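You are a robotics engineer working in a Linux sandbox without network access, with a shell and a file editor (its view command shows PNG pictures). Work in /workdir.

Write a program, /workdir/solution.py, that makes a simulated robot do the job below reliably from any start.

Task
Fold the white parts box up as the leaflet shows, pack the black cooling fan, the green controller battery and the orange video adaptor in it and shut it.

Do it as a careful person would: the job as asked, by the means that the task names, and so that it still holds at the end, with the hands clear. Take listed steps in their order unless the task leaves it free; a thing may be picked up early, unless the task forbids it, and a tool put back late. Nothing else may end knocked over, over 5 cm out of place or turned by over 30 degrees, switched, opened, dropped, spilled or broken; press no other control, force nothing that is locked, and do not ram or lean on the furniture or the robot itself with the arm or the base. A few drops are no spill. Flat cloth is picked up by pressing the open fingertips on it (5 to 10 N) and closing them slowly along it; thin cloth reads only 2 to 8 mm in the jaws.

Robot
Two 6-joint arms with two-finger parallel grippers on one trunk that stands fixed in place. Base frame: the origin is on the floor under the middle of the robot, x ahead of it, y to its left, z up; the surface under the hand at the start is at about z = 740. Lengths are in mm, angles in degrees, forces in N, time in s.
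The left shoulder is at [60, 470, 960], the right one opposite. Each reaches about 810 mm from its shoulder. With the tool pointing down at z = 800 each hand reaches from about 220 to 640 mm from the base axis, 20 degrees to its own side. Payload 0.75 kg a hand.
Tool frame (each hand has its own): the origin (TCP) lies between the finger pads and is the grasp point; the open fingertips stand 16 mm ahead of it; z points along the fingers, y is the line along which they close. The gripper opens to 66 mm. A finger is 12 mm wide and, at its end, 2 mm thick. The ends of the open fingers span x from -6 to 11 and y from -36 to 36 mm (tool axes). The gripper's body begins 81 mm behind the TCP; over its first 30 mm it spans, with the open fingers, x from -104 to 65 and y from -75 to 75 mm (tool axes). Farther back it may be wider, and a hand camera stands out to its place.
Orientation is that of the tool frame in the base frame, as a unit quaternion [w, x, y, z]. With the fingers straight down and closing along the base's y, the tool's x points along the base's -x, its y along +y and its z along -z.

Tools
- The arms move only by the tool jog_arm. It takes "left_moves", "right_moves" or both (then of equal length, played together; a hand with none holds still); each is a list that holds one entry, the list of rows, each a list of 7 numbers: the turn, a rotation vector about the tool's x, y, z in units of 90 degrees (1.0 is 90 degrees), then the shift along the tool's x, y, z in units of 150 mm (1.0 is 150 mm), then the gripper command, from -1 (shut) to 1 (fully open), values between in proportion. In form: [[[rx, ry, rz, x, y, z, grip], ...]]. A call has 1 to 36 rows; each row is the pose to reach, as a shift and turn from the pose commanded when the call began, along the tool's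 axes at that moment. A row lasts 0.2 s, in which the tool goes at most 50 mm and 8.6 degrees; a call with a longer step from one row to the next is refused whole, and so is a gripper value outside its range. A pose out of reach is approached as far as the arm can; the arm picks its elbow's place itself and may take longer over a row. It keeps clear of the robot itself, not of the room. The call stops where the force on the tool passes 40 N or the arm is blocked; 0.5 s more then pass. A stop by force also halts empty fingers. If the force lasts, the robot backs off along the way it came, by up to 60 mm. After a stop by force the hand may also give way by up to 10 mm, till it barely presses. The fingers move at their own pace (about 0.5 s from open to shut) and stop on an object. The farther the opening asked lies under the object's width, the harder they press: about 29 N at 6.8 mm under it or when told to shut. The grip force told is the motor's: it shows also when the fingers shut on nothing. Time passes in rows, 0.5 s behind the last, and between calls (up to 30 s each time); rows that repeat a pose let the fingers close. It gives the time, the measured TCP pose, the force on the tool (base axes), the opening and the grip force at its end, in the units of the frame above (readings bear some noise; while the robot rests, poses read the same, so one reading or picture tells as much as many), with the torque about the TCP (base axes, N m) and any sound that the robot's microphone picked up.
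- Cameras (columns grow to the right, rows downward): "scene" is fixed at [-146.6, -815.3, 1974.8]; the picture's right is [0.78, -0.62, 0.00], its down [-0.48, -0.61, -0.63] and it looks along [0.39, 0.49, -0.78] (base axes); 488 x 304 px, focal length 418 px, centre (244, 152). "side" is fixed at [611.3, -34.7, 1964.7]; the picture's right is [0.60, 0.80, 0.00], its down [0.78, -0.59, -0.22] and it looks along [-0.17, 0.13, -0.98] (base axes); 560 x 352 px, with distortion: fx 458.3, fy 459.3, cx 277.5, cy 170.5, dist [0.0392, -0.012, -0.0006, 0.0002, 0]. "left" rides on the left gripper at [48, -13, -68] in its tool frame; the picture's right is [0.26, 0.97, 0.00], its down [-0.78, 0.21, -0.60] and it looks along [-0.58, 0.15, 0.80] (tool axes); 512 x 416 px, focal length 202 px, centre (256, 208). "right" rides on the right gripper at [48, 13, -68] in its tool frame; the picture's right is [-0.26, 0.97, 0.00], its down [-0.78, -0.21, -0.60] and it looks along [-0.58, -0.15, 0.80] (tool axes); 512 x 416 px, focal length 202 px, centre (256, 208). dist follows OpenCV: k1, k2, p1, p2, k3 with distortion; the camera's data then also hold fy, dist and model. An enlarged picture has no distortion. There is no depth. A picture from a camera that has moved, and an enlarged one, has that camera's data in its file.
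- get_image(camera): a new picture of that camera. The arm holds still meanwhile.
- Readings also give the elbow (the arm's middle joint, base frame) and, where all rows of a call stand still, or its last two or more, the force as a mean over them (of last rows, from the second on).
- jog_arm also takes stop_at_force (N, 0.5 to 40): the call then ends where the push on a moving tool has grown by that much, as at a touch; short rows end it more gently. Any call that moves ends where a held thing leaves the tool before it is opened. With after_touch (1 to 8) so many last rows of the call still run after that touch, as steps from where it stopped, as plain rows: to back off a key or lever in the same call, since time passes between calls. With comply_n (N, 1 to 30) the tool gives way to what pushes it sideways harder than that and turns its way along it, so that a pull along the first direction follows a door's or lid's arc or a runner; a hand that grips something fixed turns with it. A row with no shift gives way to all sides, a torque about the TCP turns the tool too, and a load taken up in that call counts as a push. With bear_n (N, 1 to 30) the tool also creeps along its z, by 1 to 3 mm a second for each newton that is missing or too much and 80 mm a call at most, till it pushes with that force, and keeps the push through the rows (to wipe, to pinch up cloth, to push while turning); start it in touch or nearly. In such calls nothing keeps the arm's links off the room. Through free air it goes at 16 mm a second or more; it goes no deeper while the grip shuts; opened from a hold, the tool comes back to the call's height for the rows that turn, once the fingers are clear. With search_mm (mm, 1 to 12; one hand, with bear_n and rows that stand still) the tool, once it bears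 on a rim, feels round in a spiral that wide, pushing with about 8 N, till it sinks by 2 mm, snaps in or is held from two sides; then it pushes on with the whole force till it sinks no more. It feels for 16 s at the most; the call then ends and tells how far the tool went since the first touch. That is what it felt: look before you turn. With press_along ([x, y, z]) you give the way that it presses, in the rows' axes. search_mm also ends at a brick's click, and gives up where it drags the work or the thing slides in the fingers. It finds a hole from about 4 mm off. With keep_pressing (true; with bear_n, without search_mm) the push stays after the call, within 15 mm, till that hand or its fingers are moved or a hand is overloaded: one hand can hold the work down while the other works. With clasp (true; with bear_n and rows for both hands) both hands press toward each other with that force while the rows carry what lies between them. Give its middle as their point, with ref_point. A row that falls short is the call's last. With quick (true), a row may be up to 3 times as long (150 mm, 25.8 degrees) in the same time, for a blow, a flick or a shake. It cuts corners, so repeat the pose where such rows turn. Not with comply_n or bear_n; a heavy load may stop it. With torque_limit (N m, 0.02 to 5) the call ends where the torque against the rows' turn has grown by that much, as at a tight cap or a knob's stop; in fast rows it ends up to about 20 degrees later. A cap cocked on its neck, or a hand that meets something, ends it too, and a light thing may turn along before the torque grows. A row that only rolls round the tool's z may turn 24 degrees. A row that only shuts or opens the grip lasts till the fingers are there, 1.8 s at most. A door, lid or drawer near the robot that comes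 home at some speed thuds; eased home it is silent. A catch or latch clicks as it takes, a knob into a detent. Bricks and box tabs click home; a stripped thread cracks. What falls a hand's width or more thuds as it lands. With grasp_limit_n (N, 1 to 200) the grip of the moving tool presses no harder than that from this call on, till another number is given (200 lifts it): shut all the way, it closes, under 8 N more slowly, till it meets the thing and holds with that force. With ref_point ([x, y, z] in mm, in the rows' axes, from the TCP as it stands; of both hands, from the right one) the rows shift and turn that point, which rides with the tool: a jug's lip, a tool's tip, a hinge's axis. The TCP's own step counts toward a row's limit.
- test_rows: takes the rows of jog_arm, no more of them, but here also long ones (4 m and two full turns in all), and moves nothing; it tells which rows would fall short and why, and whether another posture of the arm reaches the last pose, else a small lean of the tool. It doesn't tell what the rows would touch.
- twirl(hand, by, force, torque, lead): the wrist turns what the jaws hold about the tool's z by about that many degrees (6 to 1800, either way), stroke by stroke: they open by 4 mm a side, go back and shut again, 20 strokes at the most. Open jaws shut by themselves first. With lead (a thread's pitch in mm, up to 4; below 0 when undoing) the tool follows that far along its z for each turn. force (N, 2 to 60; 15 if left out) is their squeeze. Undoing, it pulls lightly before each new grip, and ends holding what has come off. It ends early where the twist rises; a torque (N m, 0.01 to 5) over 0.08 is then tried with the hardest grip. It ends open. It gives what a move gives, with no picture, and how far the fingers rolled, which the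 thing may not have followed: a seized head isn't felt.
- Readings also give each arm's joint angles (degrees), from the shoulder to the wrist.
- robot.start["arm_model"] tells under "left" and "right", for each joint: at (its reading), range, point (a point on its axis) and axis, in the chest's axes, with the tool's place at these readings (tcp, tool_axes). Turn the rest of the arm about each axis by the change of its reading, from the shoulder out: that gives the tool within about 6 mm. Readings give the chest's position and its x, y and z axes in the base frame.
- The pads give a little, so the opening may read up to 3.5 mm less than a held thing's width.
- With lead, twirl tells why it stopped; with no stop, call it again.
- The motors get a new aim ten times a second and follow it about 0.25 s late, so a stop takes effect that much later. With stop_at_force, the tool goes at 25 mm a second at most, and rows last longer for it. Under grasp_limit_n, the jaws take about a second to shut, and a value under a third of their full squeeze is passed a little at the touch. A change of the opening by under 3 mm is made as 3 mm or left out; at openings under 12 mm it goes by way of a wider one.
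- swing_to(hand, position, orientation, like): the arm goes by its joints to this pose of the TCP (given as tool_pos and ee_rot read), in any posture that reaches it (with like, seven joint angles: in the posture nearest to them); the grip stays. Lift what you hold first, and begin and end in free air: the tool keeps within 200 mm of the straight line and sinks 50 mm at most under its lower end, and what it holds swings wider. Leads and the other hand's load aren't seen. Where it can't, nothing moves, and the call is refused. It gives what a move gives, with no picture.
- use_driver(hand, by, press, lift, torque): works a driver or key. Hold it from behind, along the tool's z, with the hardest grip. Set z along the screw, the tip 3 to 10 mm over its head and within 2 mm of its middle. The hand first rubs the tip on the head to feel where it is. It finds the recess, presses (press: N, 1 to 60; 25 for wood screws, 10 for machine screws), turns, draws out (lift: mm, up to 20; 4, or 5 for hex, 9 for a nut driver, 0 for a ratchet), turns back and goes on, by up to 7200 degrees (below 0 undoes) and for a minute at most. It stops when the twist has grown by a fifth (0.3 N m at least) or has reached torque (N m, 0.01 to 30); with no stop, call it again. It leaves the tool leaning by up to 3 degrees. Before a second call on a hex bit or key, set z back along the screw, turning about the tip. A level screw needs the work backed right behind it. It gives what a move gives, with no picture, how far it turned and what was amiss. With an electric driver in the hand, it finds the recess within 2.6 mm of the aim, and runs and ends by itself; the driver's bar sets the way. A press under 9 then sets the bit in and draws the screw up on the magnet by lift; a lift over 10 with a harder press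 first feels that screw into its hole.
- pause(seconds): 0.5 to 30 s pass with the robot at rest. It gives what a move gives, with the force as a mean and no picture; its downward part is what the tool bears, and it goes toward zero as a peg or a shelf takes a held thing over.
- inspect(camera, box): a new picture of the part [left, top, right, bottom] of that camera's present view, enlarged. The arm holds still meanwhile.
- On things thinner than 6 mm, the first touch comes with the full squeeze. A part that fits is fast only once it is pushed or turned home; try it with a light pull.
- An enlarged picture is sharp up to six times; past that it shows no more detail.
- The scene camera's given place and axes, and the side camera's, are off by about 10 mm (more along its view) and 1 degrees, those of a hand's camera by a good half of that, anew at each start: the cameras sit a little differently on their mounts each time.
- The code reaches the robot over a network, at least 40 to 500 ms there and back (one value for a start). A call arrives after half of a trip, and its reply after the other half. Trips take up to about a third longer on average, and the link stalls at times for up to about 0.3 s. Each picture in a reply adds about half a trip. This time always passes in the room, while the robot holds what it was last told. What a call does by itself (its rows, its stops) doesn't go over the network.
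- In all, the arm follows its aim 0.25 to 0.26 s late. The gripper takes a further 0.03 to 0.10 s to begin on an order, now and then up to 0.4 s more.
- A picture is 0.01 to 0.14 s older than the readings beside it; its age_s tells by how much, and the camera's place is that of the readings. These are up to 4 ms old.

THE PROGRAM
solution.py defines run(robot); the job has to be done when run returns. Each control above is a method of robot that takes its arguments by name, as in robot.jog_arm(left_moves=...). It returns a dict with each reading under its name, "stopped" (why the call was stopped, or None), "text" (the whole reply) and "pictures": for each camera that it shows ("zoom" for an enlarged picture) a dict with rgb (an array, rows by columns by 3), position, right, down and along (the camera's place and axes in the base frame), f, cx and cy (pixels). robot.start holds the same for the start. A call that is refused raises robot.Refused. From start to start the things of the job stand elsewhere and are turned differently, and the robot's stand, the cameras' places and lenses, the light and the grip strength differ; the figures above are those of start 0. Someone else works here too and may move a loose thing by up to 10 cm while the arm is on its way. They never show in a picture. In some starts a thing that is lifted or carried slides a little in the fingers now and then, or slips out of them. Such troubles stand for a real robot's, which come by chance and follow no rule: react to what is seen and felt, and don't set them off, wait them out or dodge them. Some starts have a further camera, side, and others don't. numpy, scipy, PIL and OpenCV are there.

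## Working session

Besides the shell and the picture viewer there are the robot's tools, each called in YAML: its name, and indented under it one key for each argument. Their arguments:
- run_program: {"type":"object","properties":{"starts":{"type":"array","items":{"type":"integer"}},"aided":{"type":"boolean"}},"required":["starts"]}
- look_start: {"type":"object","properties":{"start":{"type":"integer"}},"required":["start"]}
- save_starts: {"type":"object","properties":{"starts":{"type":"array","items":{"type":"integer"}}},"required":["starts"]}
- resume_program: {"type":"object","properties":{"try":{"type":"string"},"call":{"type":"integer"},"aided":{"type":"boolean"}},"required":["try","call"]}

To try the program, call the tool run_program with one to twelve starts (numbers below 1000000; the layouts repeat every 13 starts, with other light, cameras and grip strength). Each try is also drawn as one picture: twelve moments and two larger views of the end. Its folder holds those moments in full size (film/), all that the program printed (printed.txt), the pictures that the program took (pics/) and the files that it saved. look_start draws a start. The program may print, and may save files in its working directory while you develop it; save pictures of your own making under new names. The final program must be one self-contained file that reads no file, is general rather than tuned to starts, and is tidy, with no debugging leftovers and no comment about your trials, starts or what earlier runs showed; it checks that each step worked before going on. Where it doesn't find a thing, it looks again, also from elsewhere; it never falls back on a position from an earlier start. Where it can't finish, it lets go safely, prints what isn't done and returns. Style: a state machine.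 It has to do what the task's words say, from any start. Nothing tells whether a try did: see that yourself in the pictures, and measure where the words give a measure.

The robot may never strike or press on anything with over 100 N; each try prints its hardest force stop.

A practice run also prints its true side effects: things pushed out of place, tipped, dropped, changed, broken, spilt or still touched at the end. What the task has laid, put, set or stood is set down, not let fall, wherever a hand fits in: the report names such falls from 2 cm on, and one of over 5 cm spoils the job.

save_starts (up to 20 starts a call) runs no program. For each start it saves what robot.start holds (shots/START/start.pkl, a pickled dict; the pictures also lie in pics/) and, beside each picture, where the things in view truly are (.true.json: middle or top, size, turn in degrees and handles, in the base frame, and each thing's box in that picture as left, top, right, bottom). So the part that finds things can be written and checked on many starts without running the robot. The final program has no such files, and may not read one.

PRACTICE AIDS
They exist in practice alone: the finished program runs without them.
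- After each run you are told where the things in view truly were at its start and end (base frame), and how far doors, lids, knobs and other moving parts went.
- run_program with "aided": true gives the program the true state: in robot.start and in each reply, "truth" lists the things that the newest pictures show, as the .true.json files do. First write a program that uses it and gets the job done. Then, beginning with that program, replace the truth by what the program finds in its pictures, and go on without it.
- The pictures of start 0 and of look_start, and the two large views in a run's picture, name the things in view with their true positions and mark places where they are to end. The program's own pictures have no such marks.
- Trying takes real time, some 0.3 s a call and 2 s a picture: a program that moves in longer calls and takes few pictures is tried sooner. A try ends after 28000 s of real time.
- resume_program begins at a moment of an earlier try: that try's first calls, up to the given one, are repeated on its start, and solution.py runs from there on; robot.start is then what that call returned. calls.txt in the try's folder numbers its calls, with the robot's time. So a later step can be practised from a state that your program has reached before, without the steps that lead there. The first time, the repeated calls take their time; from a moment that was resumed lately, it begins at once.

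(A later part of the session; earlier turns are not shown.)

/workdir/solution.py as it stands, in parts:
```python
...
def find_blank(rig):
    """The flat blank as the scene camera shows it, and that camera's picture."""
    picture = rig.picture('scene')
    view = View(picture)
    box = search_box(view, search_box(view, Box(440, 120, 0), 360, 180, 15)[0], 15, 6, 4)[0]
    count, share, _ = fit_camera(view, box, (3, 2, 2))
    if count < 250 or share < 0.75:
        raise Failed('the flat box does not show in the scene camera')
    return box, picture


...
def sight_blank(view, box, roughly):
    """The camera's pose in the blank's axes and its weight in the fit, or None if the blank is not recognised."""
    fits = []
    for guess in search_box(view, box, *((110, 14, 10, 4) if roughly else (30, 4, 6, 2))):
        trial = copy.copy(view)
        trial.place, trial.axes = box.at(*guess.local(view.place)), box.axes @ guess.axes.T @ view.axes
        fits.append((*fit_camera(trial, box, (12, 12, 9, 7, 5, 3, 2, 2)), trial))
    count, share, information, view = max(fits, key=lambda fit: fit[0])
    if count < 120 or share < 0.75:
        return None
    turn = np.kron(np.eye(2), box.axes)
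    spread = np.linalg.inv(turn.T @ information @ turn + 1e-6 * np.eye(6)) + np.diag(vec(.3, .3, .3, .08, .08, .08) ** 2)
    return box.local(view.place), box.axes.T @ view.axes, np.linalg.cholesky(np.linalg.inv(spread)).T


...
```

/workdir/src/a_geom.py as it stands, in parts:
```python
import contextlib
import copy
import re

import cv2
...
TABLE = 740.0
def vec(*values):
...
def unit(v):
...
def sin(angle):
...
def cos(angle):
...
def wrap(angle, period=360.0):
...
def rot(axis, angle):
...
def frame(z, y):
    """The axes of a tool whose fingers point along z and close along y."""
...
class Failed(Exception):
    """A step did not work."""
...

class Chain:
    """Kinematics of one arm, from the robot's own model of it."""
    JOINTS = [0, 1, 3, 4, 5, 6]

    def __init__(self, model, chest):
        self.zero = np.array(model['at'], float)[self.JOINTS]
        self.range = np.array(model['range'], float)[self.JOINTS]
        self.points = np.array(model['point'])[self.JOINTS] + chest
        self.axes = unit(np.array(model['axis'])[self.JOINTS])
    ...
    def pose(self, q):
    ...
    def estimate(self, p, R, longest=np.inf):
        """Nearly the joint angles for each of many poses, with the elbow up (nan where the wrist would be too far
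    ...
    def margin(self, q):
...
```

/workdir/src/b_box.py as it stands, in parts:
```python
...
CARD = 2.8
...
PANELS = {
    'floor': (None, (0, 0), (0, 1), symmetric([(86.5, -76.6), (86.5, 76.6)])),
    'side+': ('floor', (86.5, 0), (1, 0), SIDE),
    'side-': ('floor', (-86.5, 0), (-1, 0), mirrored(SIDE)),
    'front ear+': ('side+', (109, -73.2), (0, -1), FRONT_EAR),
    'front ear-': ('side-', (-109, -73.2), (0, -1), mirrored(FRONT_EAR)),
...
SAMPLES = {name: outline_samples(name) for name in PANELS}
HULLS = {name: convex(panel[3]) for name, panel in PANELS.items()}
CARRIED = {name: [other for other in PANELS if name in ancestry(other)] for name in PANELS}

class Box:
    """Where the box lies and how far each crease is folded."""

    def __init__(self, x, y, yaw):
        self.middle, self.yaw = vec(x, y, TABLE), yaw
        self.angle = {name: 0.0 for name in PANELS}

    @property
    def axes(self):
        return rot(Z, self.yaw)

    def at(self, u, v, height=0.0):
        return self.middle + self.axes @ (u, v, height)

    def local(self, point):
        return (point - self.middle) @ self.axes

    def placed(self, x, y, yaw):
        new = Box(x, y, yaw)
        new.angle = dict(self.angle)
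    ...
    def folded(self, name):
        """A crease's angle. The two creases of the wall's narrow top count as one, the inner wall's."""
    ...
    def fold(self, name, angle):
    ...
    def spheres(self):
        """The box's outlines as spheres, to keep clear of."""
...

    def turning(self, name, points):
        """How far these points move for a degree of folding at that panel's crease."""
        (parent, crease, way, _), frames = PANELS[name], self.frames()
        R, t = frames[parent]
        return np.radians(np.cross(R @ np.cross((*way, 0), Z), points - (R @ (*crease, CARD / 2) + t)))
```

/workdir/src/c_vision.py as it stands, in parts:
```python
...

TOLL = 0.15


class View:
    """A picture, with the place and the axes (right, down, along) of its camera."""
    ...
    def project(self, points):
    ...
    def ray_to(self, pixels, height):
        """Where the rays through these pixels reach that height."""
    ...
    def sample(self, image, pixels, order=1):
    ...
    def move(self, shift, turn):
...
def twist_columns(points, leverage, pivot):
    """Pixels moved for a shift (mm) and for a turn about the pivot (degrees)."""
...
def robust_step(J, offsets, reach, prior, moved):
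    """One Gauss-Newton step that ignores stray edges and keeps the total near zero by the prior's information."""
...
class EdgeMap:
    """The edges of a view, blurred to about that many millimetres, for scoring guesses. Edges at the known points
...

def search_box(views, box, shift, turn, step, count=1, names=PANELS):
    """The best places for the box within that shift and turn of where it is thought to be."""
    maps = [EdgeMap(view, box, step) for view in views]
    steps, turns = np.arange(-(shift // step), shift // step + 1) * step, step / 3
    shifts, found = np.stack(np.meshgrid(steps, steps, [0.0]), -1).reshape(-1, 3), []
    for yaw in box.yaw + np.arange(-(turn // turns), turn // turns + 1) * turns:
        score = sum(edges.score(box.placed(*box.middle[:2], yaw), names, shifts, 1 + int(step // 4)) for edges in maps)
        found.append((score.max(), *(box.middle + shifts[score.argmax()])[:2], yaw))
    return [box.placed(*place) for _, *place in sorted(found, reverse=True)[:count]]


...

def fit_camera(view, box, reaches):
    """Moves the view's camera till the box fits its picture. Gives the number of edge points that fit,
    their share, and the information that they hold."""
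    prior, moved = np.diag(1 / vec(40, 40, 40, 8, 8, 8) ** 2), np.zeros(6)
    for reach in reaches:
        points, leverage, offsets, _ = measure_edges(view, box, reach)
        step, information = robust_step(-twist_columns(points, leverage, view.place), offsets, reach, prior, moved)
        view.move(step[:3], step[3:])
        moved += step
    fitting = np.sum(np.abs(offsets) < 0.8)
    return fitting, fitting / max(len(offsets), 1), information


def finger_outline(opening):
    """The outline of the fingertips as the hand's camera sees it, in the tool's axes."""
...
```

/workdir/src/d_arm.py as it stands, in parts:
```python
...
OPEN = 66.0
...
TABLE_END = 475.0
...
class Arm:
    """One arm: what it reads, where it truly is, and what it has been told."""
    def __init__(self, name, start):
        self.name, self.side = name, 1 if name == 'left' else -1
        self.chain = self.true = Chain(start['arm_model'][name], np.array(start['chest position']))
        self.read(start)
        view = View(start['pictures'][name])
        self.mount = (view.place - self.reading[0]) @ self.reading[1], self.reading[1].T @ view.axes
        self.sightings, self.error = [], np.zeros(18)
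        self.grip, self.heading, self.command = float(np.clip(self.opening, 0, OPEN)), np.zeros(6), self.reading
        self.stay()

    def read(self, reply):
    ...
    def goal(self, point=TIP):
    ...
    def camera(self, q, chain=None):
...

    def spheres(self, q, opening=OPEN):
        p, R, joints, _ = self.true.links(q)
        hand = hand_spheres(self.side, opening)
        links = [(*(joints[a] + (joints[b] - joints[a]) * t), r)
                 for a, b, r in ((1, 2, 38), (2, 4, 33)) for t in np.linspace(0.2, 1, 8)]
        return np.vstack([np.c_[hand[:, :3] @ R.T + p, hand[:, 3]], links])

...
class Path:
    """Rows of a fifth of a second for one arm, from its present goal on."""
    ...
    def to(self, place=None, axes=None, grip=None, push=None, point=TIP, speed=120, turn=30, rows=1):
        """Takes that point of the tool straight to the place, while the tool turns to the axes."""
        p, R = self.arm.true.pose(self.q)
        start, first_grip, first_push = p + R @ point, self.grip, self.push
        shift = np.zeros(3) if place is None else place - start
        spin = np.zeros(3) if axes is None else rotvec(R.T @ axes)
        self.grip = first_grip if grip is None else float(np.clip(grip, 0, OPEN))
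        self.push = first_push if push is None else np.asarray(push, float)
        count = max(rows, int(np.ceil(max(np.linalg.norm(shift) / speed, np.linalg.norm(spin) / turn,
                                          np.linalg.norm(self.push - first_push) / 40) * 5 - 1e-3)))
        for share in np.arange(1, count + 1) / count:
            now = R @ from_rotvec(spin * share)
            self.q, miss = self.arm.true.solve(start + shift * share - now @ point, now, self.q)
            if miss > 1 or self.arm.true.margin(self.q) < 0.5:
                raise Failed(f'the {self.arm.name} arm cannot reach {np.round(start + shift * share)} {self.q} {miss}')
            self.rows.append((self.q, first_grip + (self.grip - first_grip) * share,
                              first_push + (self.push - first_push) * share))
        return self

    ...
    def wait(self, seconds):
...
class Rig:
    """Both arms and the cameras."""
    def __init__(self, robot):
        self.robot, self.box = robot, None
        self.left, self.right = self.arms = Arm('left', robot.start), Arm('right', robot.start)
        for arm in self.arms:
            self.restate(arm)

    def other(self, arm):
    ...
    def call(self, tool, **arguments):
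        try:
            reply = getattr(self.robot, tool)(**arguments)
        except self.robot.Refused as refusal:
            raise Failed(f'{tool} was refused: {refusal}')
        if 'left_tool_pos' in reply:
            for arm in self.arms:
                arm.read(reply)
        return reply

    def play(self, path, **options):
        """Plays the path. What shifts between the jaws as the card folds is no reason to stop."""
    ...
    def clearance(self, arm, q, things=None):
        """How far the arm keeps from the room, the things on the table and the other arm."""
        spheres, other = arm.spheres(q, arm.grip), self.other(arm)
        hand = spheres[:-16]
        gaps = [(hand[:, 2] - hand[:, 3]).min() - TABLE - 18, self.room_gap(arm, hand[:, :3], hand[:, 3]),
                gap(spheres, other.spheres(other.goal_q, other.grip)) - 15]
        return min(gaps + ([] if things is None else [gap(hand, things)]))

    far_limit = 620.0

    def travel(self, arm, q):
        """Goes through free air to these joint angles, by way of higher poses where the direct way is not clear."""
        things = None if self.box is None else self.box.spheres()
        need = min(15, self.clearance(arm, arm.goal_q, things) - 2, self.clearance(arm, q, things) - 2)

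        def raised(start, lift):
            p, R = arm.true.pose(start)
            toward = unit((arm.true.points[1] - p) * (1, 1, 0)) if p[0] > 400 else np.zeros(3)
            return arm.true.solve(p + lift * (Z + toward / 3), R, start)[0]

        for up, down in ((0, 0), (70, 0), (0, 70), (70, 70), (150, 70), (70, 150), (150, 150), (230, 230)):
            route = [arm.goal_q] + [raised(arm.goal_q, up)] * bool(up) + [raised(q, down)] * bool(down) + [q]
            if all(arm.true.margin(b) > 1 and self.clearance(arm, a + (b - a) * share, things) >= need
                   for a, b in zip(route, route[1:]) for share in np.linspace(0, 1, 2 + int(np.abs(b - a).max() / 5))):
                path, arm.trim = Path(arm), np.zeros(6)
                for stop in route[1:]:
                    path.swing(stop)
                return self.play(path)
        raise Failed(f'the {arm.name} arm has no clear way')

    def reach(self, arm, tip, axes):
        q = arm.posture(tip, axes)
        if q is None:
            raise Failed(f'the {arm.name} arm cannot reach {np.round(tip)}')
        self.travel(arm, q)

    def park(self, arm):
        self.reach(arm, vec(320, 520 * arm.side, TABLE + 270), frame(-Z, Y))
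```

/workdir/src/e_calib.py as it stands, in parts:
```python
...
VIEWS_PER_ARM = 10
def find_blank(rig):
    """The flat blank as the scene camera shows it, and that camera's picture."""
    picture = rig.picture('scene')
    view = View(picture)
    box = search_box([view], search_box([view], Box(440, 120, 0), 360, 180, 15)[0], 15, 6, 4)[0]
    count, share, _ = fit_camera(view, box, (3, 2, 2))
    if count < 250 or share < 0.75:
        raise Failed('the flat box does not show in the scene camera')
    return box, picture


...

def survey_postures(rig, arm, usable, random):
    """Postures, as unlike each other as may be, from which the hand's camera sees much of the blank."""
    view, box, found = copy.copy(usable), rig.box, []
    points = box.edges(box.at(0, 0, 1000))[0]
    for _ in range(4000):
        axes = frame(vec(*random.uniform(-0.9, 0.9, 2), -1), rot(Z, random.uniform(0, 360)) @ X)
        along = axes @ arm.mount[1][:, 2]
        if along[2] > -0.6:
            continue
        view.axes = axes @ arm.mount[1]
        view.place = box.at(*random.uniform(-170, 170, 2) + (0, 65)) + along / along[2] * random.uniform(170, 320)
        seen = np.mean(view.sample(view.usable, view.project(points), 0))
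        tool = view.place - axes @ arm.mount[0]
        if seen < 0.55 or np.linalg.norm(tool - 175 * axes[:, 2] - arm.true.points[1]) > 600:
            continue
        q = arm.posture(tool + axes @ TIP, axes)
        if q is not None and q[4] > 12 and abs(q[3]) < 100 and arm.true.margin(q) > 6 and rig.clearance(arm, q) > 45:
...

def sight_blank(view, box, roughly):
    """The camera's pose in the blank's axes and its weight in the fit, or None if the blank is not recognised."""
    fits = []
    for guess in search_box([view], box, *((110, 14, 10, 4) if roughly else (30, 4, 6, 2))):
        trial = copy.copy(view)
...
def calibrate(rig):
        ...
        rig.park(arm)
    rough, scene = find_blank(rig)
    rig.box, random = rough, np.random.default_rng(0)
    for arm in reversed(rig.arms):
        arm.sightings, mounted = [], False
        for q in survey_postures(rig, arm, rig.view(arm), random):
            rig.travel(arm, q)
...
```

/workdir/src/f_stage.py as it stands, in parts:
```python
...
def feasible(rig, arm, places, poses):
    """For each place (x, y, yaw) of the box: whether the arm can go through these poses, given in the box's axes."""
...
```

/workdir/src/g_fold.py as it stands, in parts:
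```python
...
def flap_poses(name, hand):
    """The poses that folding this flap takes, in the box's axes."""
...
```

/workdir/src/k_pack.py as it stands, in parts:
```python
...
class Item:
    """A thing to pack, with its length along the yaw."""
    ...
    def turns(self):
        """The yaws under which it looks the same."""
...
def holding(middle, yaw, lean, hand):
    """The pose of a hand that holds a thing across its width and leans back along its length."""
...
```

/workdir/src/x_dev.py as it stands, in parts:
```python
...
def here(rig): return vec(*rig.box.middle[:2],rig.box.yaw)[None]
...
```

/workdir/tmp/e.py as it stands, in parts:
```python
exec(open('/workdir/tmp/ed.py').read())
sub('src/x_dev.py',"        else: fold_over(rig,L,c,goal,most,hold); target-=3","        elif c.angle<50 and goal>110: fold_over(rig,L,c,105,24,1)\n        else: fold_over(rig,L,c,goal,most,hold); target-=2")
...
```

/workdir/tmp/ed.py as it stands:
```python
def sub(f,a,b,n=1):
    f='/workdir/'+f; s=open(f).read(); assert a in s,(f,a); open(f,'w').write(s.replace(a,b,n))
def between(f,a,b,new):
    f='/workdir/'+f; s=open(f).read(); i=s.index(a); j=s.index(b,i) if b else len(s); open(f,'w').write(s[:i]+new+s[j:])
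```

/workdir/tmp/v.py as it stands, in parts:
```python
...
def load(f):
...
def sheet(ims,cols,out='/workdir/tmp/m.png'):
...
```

View /workdir/tmp/m.png

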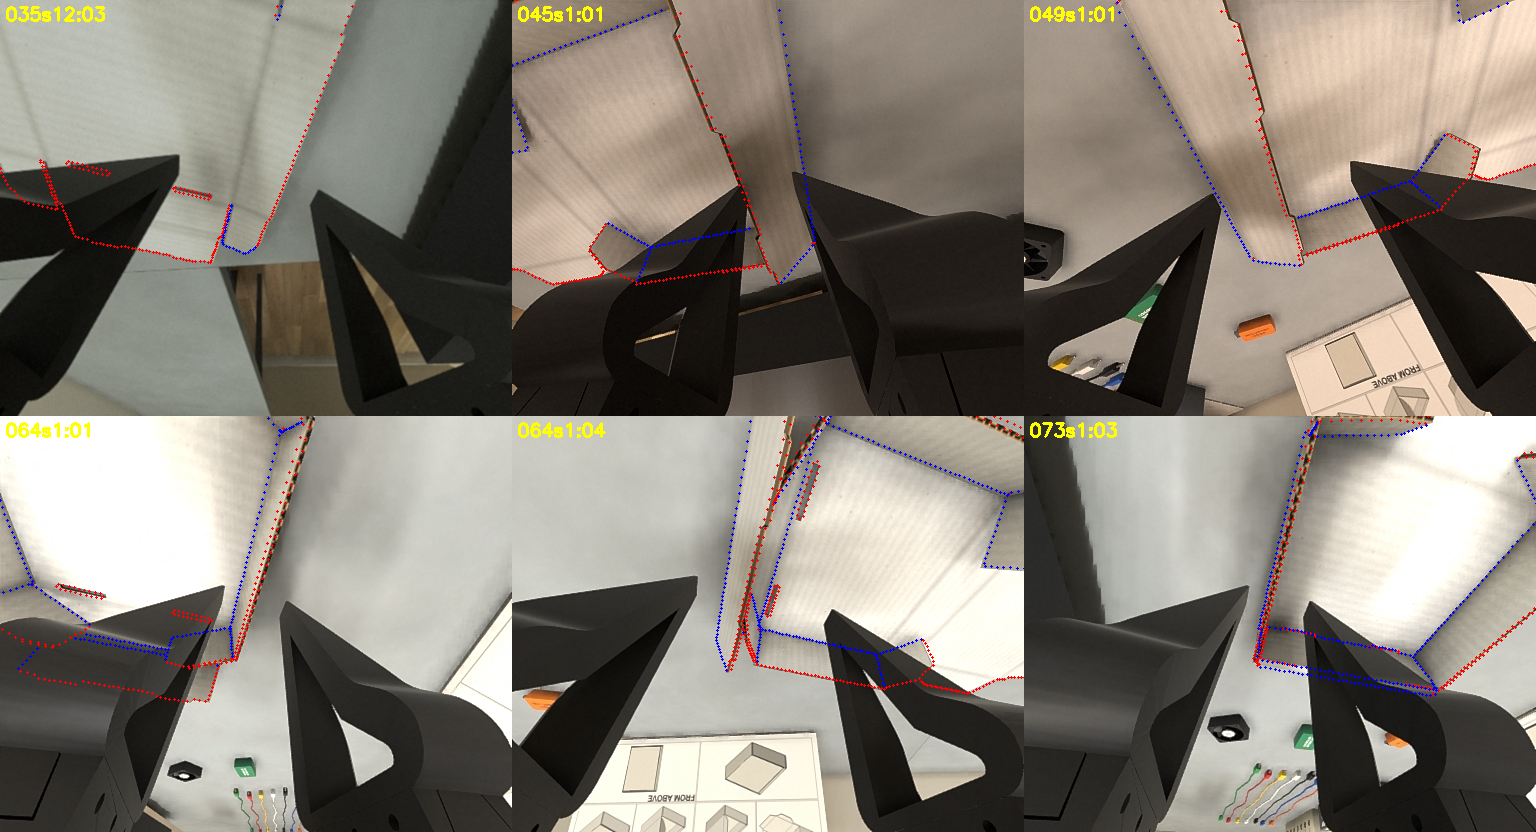

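```bash
cd /workdir; cat > tmp/t8.py <<'E'
exec(open('/workdir/tmp/v.py').read())
fs=sorted(glob.glob('/workdir/runs/080_start1/view*.pkl'))[-9:]
ims=[]
for f in fs:
    v,b=load(f); ims.append(cv2.resize(v.rgb[:260,96:416],None,fx=1.4,fy=1.4))
sheet(ims,3)
E
python3 tmp/t8.py; grep -E "centre" runs/080_start1/log.txt | cut -c1-200
```

```text
1352s [-38.6  34.5   0. ] {'name': 'green controller battery', 'centre': [348.0, 80.0, 751.0], 'size': [54.0, 34.0, 16.0], 'yaw': 91.0, 'tilt': 0, 'foot_top_z': [743.0, 759.0]}
1371s [35.4 33.6  0. ] {'name': 'orange video adaptor', 'centre': [422.0, 80.0, 751.0], 'size': [61.0, 32.0, 16.0], 'yaw': -89.0, 'tilt': 0, 'foot_top_z': [743.0, 759.0]}
1386s [ -0.3 -26.    0. ] {'name': 'black cooling fan', 'centre': [387.0, 20.0, 751.0], 'size': [50.0, 50.0, 16.0], 'yaw': -89.0, 'tilt': 0, 'foot_top_z': [743.0, 759.0]}
```

View /workdir/tmp/m.png

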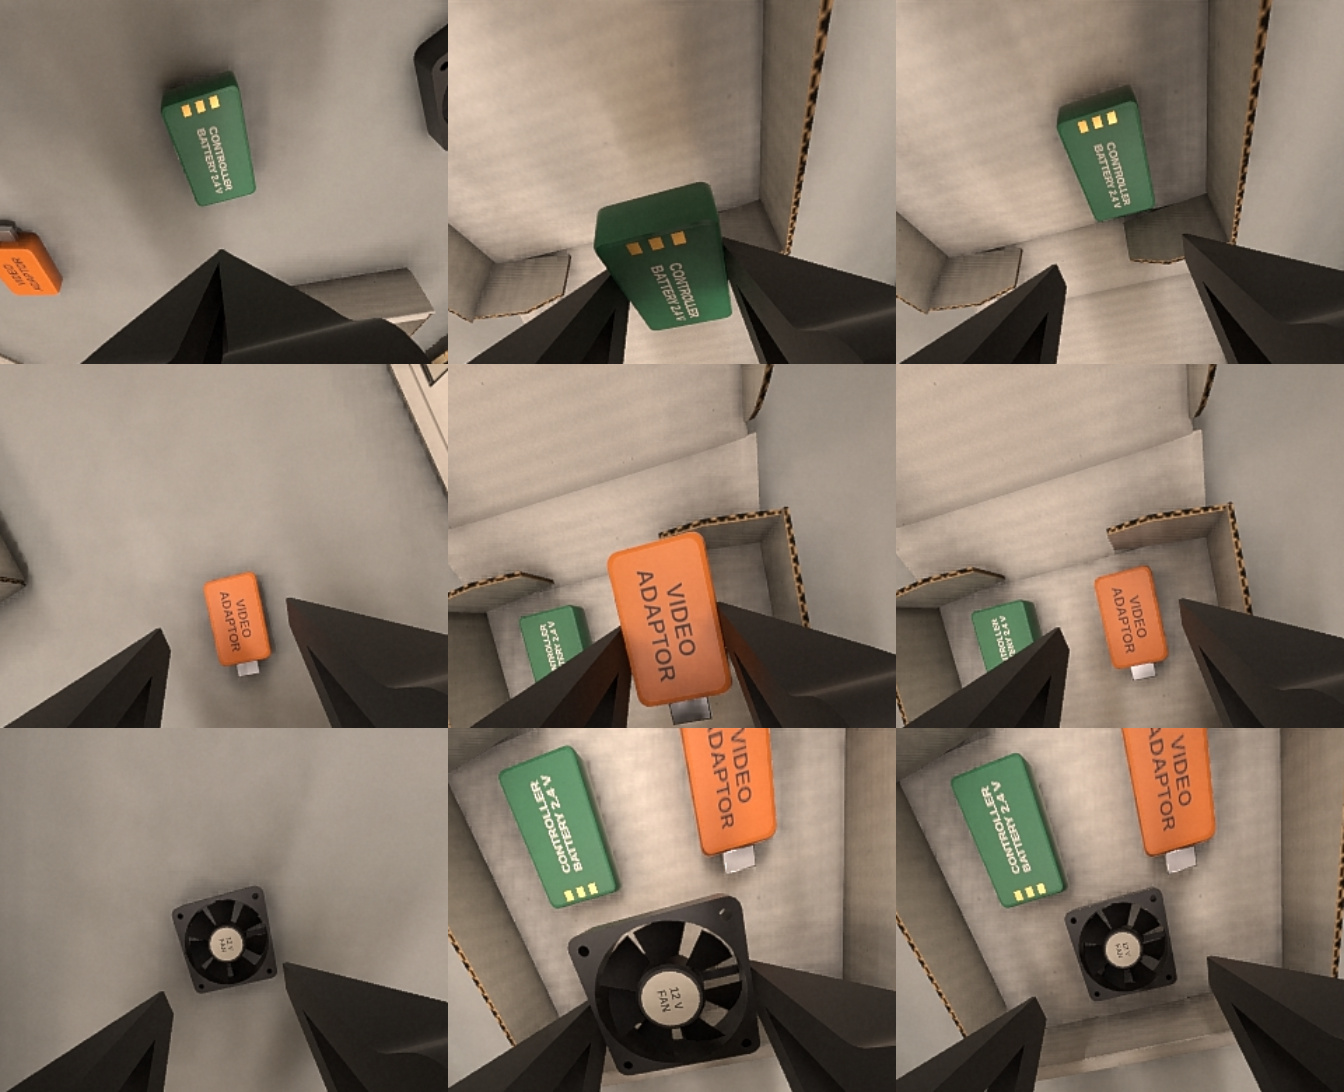

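```bash
cd /workdir; cat > tmp/t9.py <<'E'
exec(open('/workdir/tmp/off.py').read())
import json
class Fake:
    class Refused(Exception): pass
    def __init__(s,n): s.start=pickle.load(open(f'/workdir/shots/{n}/start.pkl','rb'))
def fake_rig(n):
    r=Rig.__new__(Rig); st=Fake(n).start; r.left,r.right=r.arms=Arm('left',st),Arm('right',st); T={}
    for f in glob.glob(f'/workdir/shots/{n}/pics/*.true.json'): T.update({t['name']:t for t in json.load(open(f))['things']})
    t=T['white parts box']; r.box=Box(*t['centre'][:2],t['yaw']); r.T=T; r.start=st; return r
NAMES={'fan':'black cooling fan','battery':'green controller battery','adaptor':'orange video adaptor'}
if __name__=='__main__':
  for n in range(13):
    r=fake_rig(n); s=f'{n:2d} '
    for k,v in NAMES.items():
        if v not in r.T: s+=f'| {k} ? '; continue
        t=r.T[v]; it=Item(k,*t['centre'][:2],t['yaw']); best=[]
        for a in r.arms:
            o=[(np.linalg.norm(p[0]-216*p[1][:,2]-a.true.points[1]),l) for y in it.turns() for l in(0,10,20,30,40) for p in [holding(it.middle,y,l,1)]]
            ok=[x for x in o if x[0]<565]; best.append((min(ok,key=lambda x:(x[1],x[0])) if ok else (min(o)[0],99))[::-1]+(a.name[0],))
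        b=min(best,key=lambda x:(x[0]==99,x[2]=='l' and x[0]!=99,x[1])); s+=f'| {k[:3]} {t["centre"][0]:.0f},{t["centre"][1]:.0f} {t["yaw"]:4.0f} {b[2]} l{b[0]} {b[1]:.0f} '
    r.far_limit=max(620,r.box.spheres()[:,0].max()+10)
    s+='| '+' '.join(f'{nm[-1]}{a.name[0]}{h}' for nm in('side+','side-') for a in r.arms for h in(1,-1) if feasible(r,a,here(r),flap_poses(nm,h))[0])
    print(s)
E
python3 tmp/t9.py
```

```text
 0 | fan 400,-43   25 r l0 546 | bat 548,32  -80 l l40 557 | ada 495,-71  175 r l20 544 | +l1 -l1 -l-1
 1 | fan 330,-191  -58 r l0 388 | bat 455,-177   96 r l0 492 | ada 597,-122 -104 r l40 550 | 
 2 | fan 321,30    1 r l0 564 | bat 417,-127  180 r l0 495 | ada 530,-217  173 r l0 534 | 
 3 | fan 280,-77  -96 r l0 451 | bat 512,-174  -41 r l0 540 | ada 547,8  144 l l40 539 | +l1
 4 | fan 487,-197  -34 r l0 507 | bat 595,-99  -70 r l99 632 | ada 350,-213   66 r l0 387 | +l1 +l-1
 5 | fan 499,-278  163 r l0 479 | bat 363,-153   65 r l0 438 | ada 566,-124   -4 r l20 558 | +l1
 6 | fan 612,115   32 l l30 563 | bat 503,26  -79 l l30 543 | ada 541,-106 -148 r l20 531 | +l1 -l1 -l-1
 7 | fan 515,-194  -61 r l0 532 | bat 436,-111   60 r l0 520 | ada 602,-276  136 r l10 560 | 
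 8 | fan 436,-206  -54 r l0 459 | bat 543,-187   55 r l0 560 | ada 508,-40   64 r l20 554 | +l1
 9 | fan 688,-180  -96 r l99 581 | bat 473,-189  159 r l0 499 | ada 593,-197   52 r l20 534 | 
10 | fan 529,-228   99 r l0 528 | bat 368,-110 -175 r l0 474 | ada 650,-188  102 r l99 638 | 
11 | fan 467,-140  143 r l0 524 | bat 550,-66   37 r l20 563 | ada 574,-245  -19 r l0 561 | +l1 +l-1
12 | fan 386,-158  108 r l0 451 | bat 338,-29  -59 r l0 521 | ada 622,-200 -114 r l30 548 | +l1 +l-1
```

```bash
cd /workdir; mkdir -p old; cp -r src old/src_082; python3 - <<'E'
exec(open('/workdir/tmp/ed.py').read())
sub('src/a_geom.py','import contextlib\nimport copy\nimport re\n','import collections\nimport contextlib\nimport copy\nimport itertools\nimport re\n')
f='src/b_box.py'
sub(f,"CARRIED = {name","CREASES = list(PANELS)[1:]\nCARRIED = {name")
sub(f,'''    def at(self, u, v, height=0.0):''','''    @property
    def place(self):
        return vec(*self.middle[:2], self.yaw)

    def at(self, u, v, height=0.0):''')
between(f,'    def turning(self',None,'''    def turning(self, points, owners):
        """For each crease: how far these points, which lie on those panels, move for a degree of folding."""
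        frames, moves = self.frames(), []
        for name in CREASES:
            (_, crease, way, _), (R, t) = PANELS[name], frames[PANELS[name][0]]
            swing = np.cross(R @ np.cross((*way, 0), Z), points - (R @ (*crease, CARD / 2) + t))
            moves.append(np.radians(swing) * np.isin(owners, CARRIED[name])[:, None])
        return np.array(moves)


# ---------------------------------------------------------------- the things to pack

HEIGHT = 16.0
THINGS = {  # name: length, width, place in the box (u, v), the most that the hand may lean there
    'battery': (54, 34, (-37, 31), 30),
    'adaptor': (52, 32, (37, 31), 30),
    'fan': (50, 50, (0, -29), 20),
}


class Item:
    """A thing to pack, with its length along the yaw."""

    def __init__(self, name, x, y, yaw, floor=0.0):
        self.name, self.middle, self.yaw = name, vec(x, y, TABLE + floor), yaw
        self.length, self.width, self.slot, self.most_lean = THINGS[name]
        self.symmetry = 90 if self.length == self.width else 180

    def corners(self):
        half = vec(self.length, self.width) / 2
        points = [(*((half - cut) * signs), z) for signs in itertools.product((-1, 1), repeat=2)
                  for cut in ((0, 2.5), (2.5, 0)) for z in (0, HEIGHT)]
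        return self.middle + points @ rot(Z, self.yaw).T

    def spheres(self):
        spots = itertools.product(*(np.linspace(8 - size / 2, size / 2 - 8, 4) for size in (self.length, self.width)))
        return np.array([(*(self.middle + rot(Z, self.yaw) @ (*spot, HEIGHT / 2)), 9.0) for spot in spots])

    def inside(self, box):
        return bool(np.all(np.abs(box.local(self.middle)[:2]) < (75, 62)))
''')
f='src/c_vision.py'
sub(f,'TOLL = 0.15\n\n\n','')
between(f,'def search_box','def fit_camera','''def search_box(view, box, shift, turn, step, count=1, names=PANELS):
    """The best places for the box within that shift and turn of where it is thought to be."""
    edges, steps, turns = EdgeMap(view, box, step), np.arange(-(shift // step), shift // step + 1) * step, step / 3
    shifts, found = np.stack(np.meshgrid(steps, steps, [0.0]), -1).reshape(-1, 3), []
    for yaw in box.yaw + np.arange(-(turn // turns), turn // turns + 1) * turns:
        score = edges.score(box.placed(*box.middle[:2], yaw), names, shifts, 1 + int(step // 4))
        found.append((score.max(), *(box.middle + shifts[score.argmax()])[:2], yaw))
    return [box.placed(*place) for _, *place in sorted(found, reverse=True)[:count]]


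def search_angle(view, box, name, low, high):
    """Sets a crease to the angle within that range which fits the picture best."""
    (R, t), (points, _, cut) = box.frames()[name], SAMPLES[name]
    others = box.edges(view.place, [other for other in PANELS if other not in CARRIED[name]])[0]
    edges, scores = EdgeMap(view, box, 1.5, np.r_[others, points[~cut] @ R.T + t], 0.15), {}
    for angle in np.arange(low, high + 1, 2.0):
        box.fold(name, angle)
        scores[angle] = edges.score(box, CARRIED[name])[0]
    box.fold(name, max(scores, key=scores.get))


def loose_panels(doubts):
    return [name for name in CREASES if any(name in CARRIED['top' if other == 'inner' else other] for other in doubts)]


def box_prior(doubts, shift):
    """The information held beforehand on the box's shift, its turn and its creases."""
    creases = [8.0 if name in loose_panels(doubts) else 1.0 for name in CREASES]
    return np.diag(1 / np.r_[shift, shift, 0.8, 0.2, 0.2, shift / 3, creases] ** 2)


def box_columns(box, points, leverage, owners):
    """Pixels moved for a shift of the box, for a turn, and for folding at each crease."""
    return np.c_[twist_columns(points, leverage, box.middle), (box.turning(points, owners) * leverage).sum(2).T]


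def refine_box(view, box, prior):
    """Moves and folds the box till it fits the picture. Gives how many of its edge points show, and how many fit."""
    view, moved = copy.copy(view), np.zeros(len(prior))
    for reach in (4, 3, 2, 2):
        points, leverage, offsets, owners = measure_edges(view, box, reach)
        step = robust_step(box_columns(box, points, leverage, owners), offsets, reach, prior, moved)[0]
        moved += step
        box.middle[:2], box.yaw = box.middle[:2] + step[:2], box.yaw + step[5]
        for name, change in zip(CREASES, step[6:]):
            box.angle[name] += change
        tilt = -vec(*step[3:5], 0)
        view.move(np.cross(np.radians(tilt), view.place - box.middle) - Z * step[2], tilt)
    return len(offsets), np.sum(np.abs(offsets) < 1.0)


def fit_box(view, box, doubts, shift, turn):
    """The box as the view shows it, how many edge points fit, and their share. doubts: the range of angles for each
    crease that has been worked on."""
    steady, fits = [name for name in PANELS if name not in loose_panels(doubts)], []
    for guess in search_box(view, box, shift, turn, 4 if shift < 50 else 9, 3, steady):
        guess = search_box(view, guess, min(shift, 5), min(turn, 1.5), 1.5, 1, steady)[0]
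        for name, limits in list(doubts.items()) * min(2, len(doubts)):
            search_angle(view, guess, name, *limits)
        shown, fitting = refine_box(view, guess, box_prior(doubts, 4.0))
        fits.append((3 * fitting - shown, guess, fitting, fitting / max(shown, 1)))
    return max(fits, key=lambda fit: fit[0])[1:]


def vagueness(view, box, doubts):
    """How uncertain the box's place and the doubtful creases would stay after a picture from there."""
    points, tangents, darker, certain, owners = box.edges(view.place)
    pixels, normals = view.normals(points, tangents, darker)
    weight, frames = view.sample(view.usable, pixels, 0) * np.where(certain, 0.3, 0.12), box.frames()
    for name in loose_panels(doubts):
        weight[owners == name] *= np.minimum(2.5 * np.abs(unit(view.place - points[owners == name]) @ frames[name][0][:, 2]), 1)
    J = box_columns(box, points, view.leverage(points, normals), owners) * weight[:, None]
    spread = np.sqrt(np.diag(np.linalg.inv(J.T @ J + box_prior(doubts, 15.0))))
    return spread[[0, 1, 5, 5]].sum() + sum(spread[6 + CREASES.index(name)] for name in doubts) / 2


def measure_edges(view, box, reach):
    """The box's edges in the picture: points, leverage, distance to the true edge, and panels."""
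    points, tangents, darker, certain, names = box.edges(view.place)
    pixels, normals = view.normals(points, tangents, darker)
    use = view.sample(view.usable, pixels, 0) > 0
    offsets = view.steps(pixels[use], normals[use], certain[use], reach)
    return points[use], view.leverage(points[use], normals[use]), offsets, names[use]


''')
open('/workdir/'+f,'a').write('''

def colour_masks(view, name):
    """Where the picture has the thing's colour, by a strict measure and by looser ones."""
    colours = cv2.GaussianBlur(view.rgb.astype(np.float32), (0, 0), 0.6) + 4
    red, green, blue = np.moveaxis(colours / np.median(colours[view.usable > 0], axis=0), 2, 0)
    if name == 'battery':
        return [(green > level * red) & (green > 1.08 * blue) for level in (1.5, 1.28)]
    if name == 'adaptor':
        return [(red > level * blue) & (red > 1.3 * green) for level in (2.2, 1.7)]
    return [np.maximum(np.maximum(red, green), blue) < level for level in (0.4, 0.5, 0.6, 0.7)]


def fit_item(view, name, outline, floor):
    """The thing whose shape comes nearest to that outline in the picture, and by how many pixels it misses."""
    ways = np.c_[cos(np.arange(0, 360, 10)), sin(np.arange(0, 360, 10))].T
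    extent = (outline @ ways).max(0) + 0.3
    (x, y), _, yaw = cv2.minAreaRect(np.float32(view.ray_to(outline, TABLE + floor + HEIGHT / 2)[:, :2]))
    fit = min((least_squares(lambda at: (view.project(Item(name, *at, floor).corners()) @ ways).max(0) - extent,
                             (x, y, yaw + turn), method='lm', max_nfev=40) for turn in (0, 90)), key=lambda fit: fit.cost)
    return Item(name, *fit.x, floor), np.sqrt(np.mean(fit.fun ** 2))


def find_item(view, name, box):
    """The thing where the picture shows it whole, or None."""
    (length, width, *_), fits = THINGS[name], []
    for mask in colour_masks(view, name):
        mask = cv2.morphologyEx(np.uint8(mask), cv2.MORPH_CLOSE, np.ones((3, 3), np.uint8))
        for contour in cv2.findContours(mask, cv2.RETR_EXTERNAL, cv2.CHAIN_APPROX_NONE)[0]:
            outline = contour[:, 0].astype(float)
            footprint = view.ray_to(outline, TABLE + HEIGHT / 2)
            short, long = sorted(cv2.minAreaRect(np.float32(footprint[:, :2]))[1])
            solid = cv2.contourArea(contour) > max(150, 0.8 * cv2.contourArea(cv2.convexHull(contour)))
            if solid and 0.85 * width < short and 0.85 * length < long < length + 36:
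                floor = CARD * Item(name, *footprint.mean(0)[:2], 0).inside(box)
                item, miss = fit_item(view, name, outline, floor)
                hub, ring = (view.sample(view.grey, view.project(item.middle + Z * HEIGHT + radius * np.r_[[X, Y, -X, -Y]]))
                             for radius in (6, 17))
                if name != 'fan' or np.median(hub) > 1.6 * np.median(ring):
                    fits.append((miss / (0.5 + 1.2 * view.focal / np.linalg.norm(item.middle - view.place)), item))
    miss, item = min(fits, key=lambda fit: fit[0], default=(1, None))
    return item if miss < 1 else None
''')
f='src/d_arm.py'
sub(f,'''        self.robot, self.box = robot, None
''','''        self.robot, self.random = robot, np.random.default_rng(0)
        self.box, self.doubts, self.items, self.clicks = None, {}, {}, 0
        self.far_limit = 620.0      # what stands at the back of the table begins beyond this
''')
sub(f,"    far_limit = 620.0\n\n","")
sub(f,'''        if 'left_tool_pos' in reply:''','''        self.clicks += sum(heard.count('click') for heard in re.findall('heard:(.*)', reply['text']))
        if 'left_tool_pos' in reply:''')
sub(f,"self.sightings, self.error = [], np.zeros(18)","self.sightings, self.error, self.open_view = [], np.zeros(18), view")
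sub(f,'''    def spheres(self, q, opening=OPEN):''','''    def foreseen(self, q):
        """A view from that posture, which tells where things would show and what the open fingers would hide."""
        view = copy.copy(self.open_view)
        view.place, view.axes = self.camera(q)
        return view

    def spheres(self, q, opening=OPEN):''')
between(f,'    def park(self',None,'''    def park(self, arm):
        spot = vec(320, 520 * arm.side, TABLE + 270)
        if np.linalg.norm(arm.goal() - spot) > 15:
            self.reach(arm, spot, frame(-Z, Y))

    def open(self, arm):
        if arm.grip < OPEN:
            self.play(Path(arm).to(grip=OPEN).wait(0.4), grasp_limit_n=200)
''')
f='src/e_calib.py'
between(f,'def survey_postures','def sight_blank','''def survey_postures(rig, arm):
    """Postures, as unlike each other as may be, from which the hand's camera sees much of the blank."""
    points, found = rig.box.edges(rig.box.at(0, 0, 1000))[0], []
    for q in viewpoints(rig, arm, rig.box.at(0, 65), 190, 380, 150, 45, 240):
        view, (tool, axes) = arm.foreseen(q), arm.true.pose(q)
        backdrop = view.ray_to(view.project(finger_outline(OPEN)[0] @ axes.T + tool), TABLE)
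        found.append((np.mean(view.sample(view.usable, view.project(points), 0)) - view.axes[2, 2] / 2,
                      np.mean((backdrop[:, 0] > 260) & (backdrop[:, 1] < TABLE_END)), q))
    found = sorted(found, key=lambda entry: -entry[0])[:max(40, len(found) // 3)]
    chosen = [max(found, key=lambda entry: entry[0] + entry[1])[2]] if found else []
    while len(chosen) < min(len(found), VIEWS_PER_ARM + 4):
        chosen.append(max((q for *_, q in found), key=lambda q: min(apart(q, other) for other in chosen)))
    return chosen


''')
sub(f,"search_box([view], search_box([view], Box","search_box(view, search_box(view, Box")
sub(f,"search_box([view], box, *(","search_box(view, box, *(")
sub(f,'''    """The flat blank as the scene camera shows it, and that camera's picture."""
    picture = rig.picture('scene')
    view = View(picture)
''','''    """The flat blank as the scene camera shows it."""
    view = View(rig.picture('scene'))
''')
sub(f,"    return box, picture","    return box")
sub(f,'''    rough, scene = find_blank(rig)
    rig.box, random = rough, np.random.default_rng(0)
''','''    rig.box = rough = find_blank(rig)
''')
sub(f,'''        arm.sightings, mounted = [], False
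        for q in survey_postures(rig, arm, rig.view(arm), random):''','''        arm.sightings, mounted = [], False
        for q in survey_postures(rig, arm):''')
E
cat > src/d_look.py <<'E'


# ---------------------------------------------------------------- looking

SIGHT = unit(vec(-0.25, 0, 1))      # the way, in the tool's axes, in which its camera sees clear of the fingers


def apart(q, other):
    return np.linalg.norm((q - other) * (1, 1.5, 1, 0.7, 1, 0.3))


def viewpoints(rig, arm, target, near, far, spread, room=25, count=60):
    """Postures with that much room about them, from which the hand's camera looks at about the target."""
    uniform, things, found = rig.random.uniform, rig.box.spheres(), []
    z = unit(np.c_[uniform(-0.9, 0.9, (5000, 2)), -np.ones(5000)])
    y = unit(np.cross(z, uniform(-1, 1, z.shape) * (1, 1, 0)))
    axes = np.stack([np.cross(y, z), y, z], -1)
    cameras = target + uniform(-spread, spread, z.shape) * (1, 1, 0) - axes @ SIGHT * uniform(near, far, (len(z), 1))
    postures = arm.true.estimate(cameras - axes @ arm.mount[0], axes, 565)
    for q in postures[(arm.true.margin(postures) > 6) & (postures[:, 4] > 12) & (np.abs(postures[:, 3]) < 100)]:
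        if len(found) < count and rig.clearance(arm, q, things) > room:
            found.append(q)
    return found


def visit(rig, arm, postures, most):
    """Takes pictures from so many of these postures, in their order, leaving out those that are like an earlier one."""
    rig.open(arm)
    visited = []
    for q in postures:
        if len(visited) < most and all(apart(q, other) > 25 for other in visited):
            visited.append(q)
            try:
                rig.travel(arm, q)
            except Unreachable:
                continue
            yield rig.view(arm)


def note_items(rig, view):
    """Takes note of the things that the picture shows; gives their names."""
    found = {name: find_item(view, name, rig.box) for name in THINGS}
    found = {name: item for name, item in found.items() if item and np.linalg.norm(item.middle - view.place) < 480}
    rig.items.update(found)
    rig.far_limit = max([rig.far_limit] + [item.middle[0] + 30 for item in found.values()])
    return list(found)


def sight_box(rig, view, doubts, shift, turn):
    """Takes the box as the picture shows it; tells whether it was recognised."""
    box, count, share = fit_box(view, rig.box, doubts, shift, turn)
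    if count < 70 or share < 0.55:
        return False
    rig.box = box
    return True


def survey(rig, arm):
    """Measures the box, and the creases that are in doubt, from where they show best; if need be from elsewhere,
    searching more widely."""
    box, frames = rig.box, rig.box.frames()
    spots = [frames[name][0] @ SAMPLES[name][0].mean(0) + frames[name][1] for name in rig.doubts]
    postures = viewpoints(rig, arm, np.mean([box.middle, *spots, *spots], 0), 200, 330, 40)
    postures.sort(key=lambda q: vagueness(arm.foreseen(q), box, rig.doubts) + apart(q, arm.q) / 250)
    shifted = {name: (max(0, box.folded(name) - 24), box.folded(name) + 24) for name in CREASES
               if name != 'top' and box.folded(name) > 10}
    for attempt, view in enumerate(visit(rig, arm, postures, 5)):
        note_items(rig, view)
        doubts = rig.doubts if attempt < 2 else {**shifted, **rig.doubts}
        if sight_box(rig, view, doubts, 28, 9) or sight_box(rig, view, rig.doubts, 130, 33):
            rig.doubts = {}
            return
    raise Failed('the box does not show as it should')


def find_thing(rig, name):
    """Looks for a thing: first where it was last seen, then all over the table."""
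    spots = [rig.items[name].middle] if name in rig.items else []
    spots += [vec(x, y, TABLE) for x, y in ((470, -150), (590, -170), (340, -120), (560, 40), (360, 60), (470, -320),
                                            (470, 220), (470, 400))]
    for spot in spots:
        arm = rig.right if spot[1] < 70 else rig.left
        rig.park(rig.other(arm))
        postures = viewpoints(rig, arm, spot, 260, 360, 15)
        postures.sort(key=lambda q: apart(q, arm.q) / 300 + unit(spot - arm.camera(q)[0])[2])
        for view in visit(rig, arm, postures, 2):
            if name in note_items(rig, view):
                return
    raise Failed(f'the {name} does not show')
E
python3 - <<'E'
exec(open('/workdir/tmp/ed.py').read())
sub('src/a_geom.py','''class Chain:''','''class Unreachable(Failed):
    """The arm cannot get there; nothing has moved."""


class Chain:''')
f='src/d_arm.py'
sub(f,"raise Failed(f'the {self.arm.name} arm cannot reach {np.round(start + shift * share)} {self.q} {miss}')","raise Unreachable(f'the {self.arm.name} arm cannot reach {np.round(start + shift * share)}')")
sub(f,"raise Failed(f'the {arm.name} arm has no clear way')","raise Unreachable(f'the {arm.name} arm has no clear way')")
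sub(f,"raise Failed(f'the {arm.name} arm cannot reach {np.round(tip)}')","raise Unreachable(f'the {arm.name} arm cannot reach {np.round(tip)}')")
E
cat > tmp/t10.py <<'E'
exec(open('/workdir/tmp/t9.py').read().split("if __name__")[0])
import time
for n in range(13):
    r=fake_rig(n); r.picture=lambda c:r.start['pictures'][c]; t=time.time(); s=f'{n} '
    try: b=find_blank(r); s+=f'blank {b.place-r.box.place} {time.time()-t:.1f}s'
    except Failed as e: s+='FAIL'
    for a in r.arms:
        v=View(r.start['pictures'][a.name]); T={t['name']:t for t in json.load(open(f'/workdir/shots/{n}/pics/000_{a.name}.true.json'))['things']}
        for k,nm in NAMES.items():
            it=find_item(v,k,r.box)
            if it: s+=f' | {a.name[0]} {k[:3]} {np.linalg.norm(it.middle[:2]-r.T[nm]["centre"][:2]):.0f} {wrap(it.yaw-r.T[nm]["yaw"],it.symmetry):.0f}'
            elif nm in T: s+=f' | {a.name[0]} {k[:3]} -'
    print(s)
E
OMP_NUM_THREADS=1 python3 tmp/t10.py; grep -rh "heard" runs/072_start1/log.txt | head -3; python3 -c "
import pickle;d=pickle.load(open('/workdir/runs/072_start1/rolled.pkl','rb'));print(d[2]['box'][2]['angle'])"
```

```text
   !! heard: click, click F[ 0.9  1.3 23.2] [ -5.8 -10.5  15.5]
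{'floor': 0.0, 'side+': 88.9, 'side-': 88.9, 'front ear+': 89.6, 'front ear-': 89.6, 'back ear+': 66.7, 'back ear-': 75.4, 'front': 89.4, 'top': 81.7, 'inner': 97.3, 'back': -0.8, 'lid': 0.7, 'wing+': 0.4, 'wing-': 0.4, 'flap': 0.0}Traceback (most recent call last):
  File "/workdir/tmp/t10.py", line 10, in <module>
    it=find_item(v,k,r.box)
  File "<string>", line 622, in find_item
AttributeError: 'Item' object has no attribute 'inside'
```

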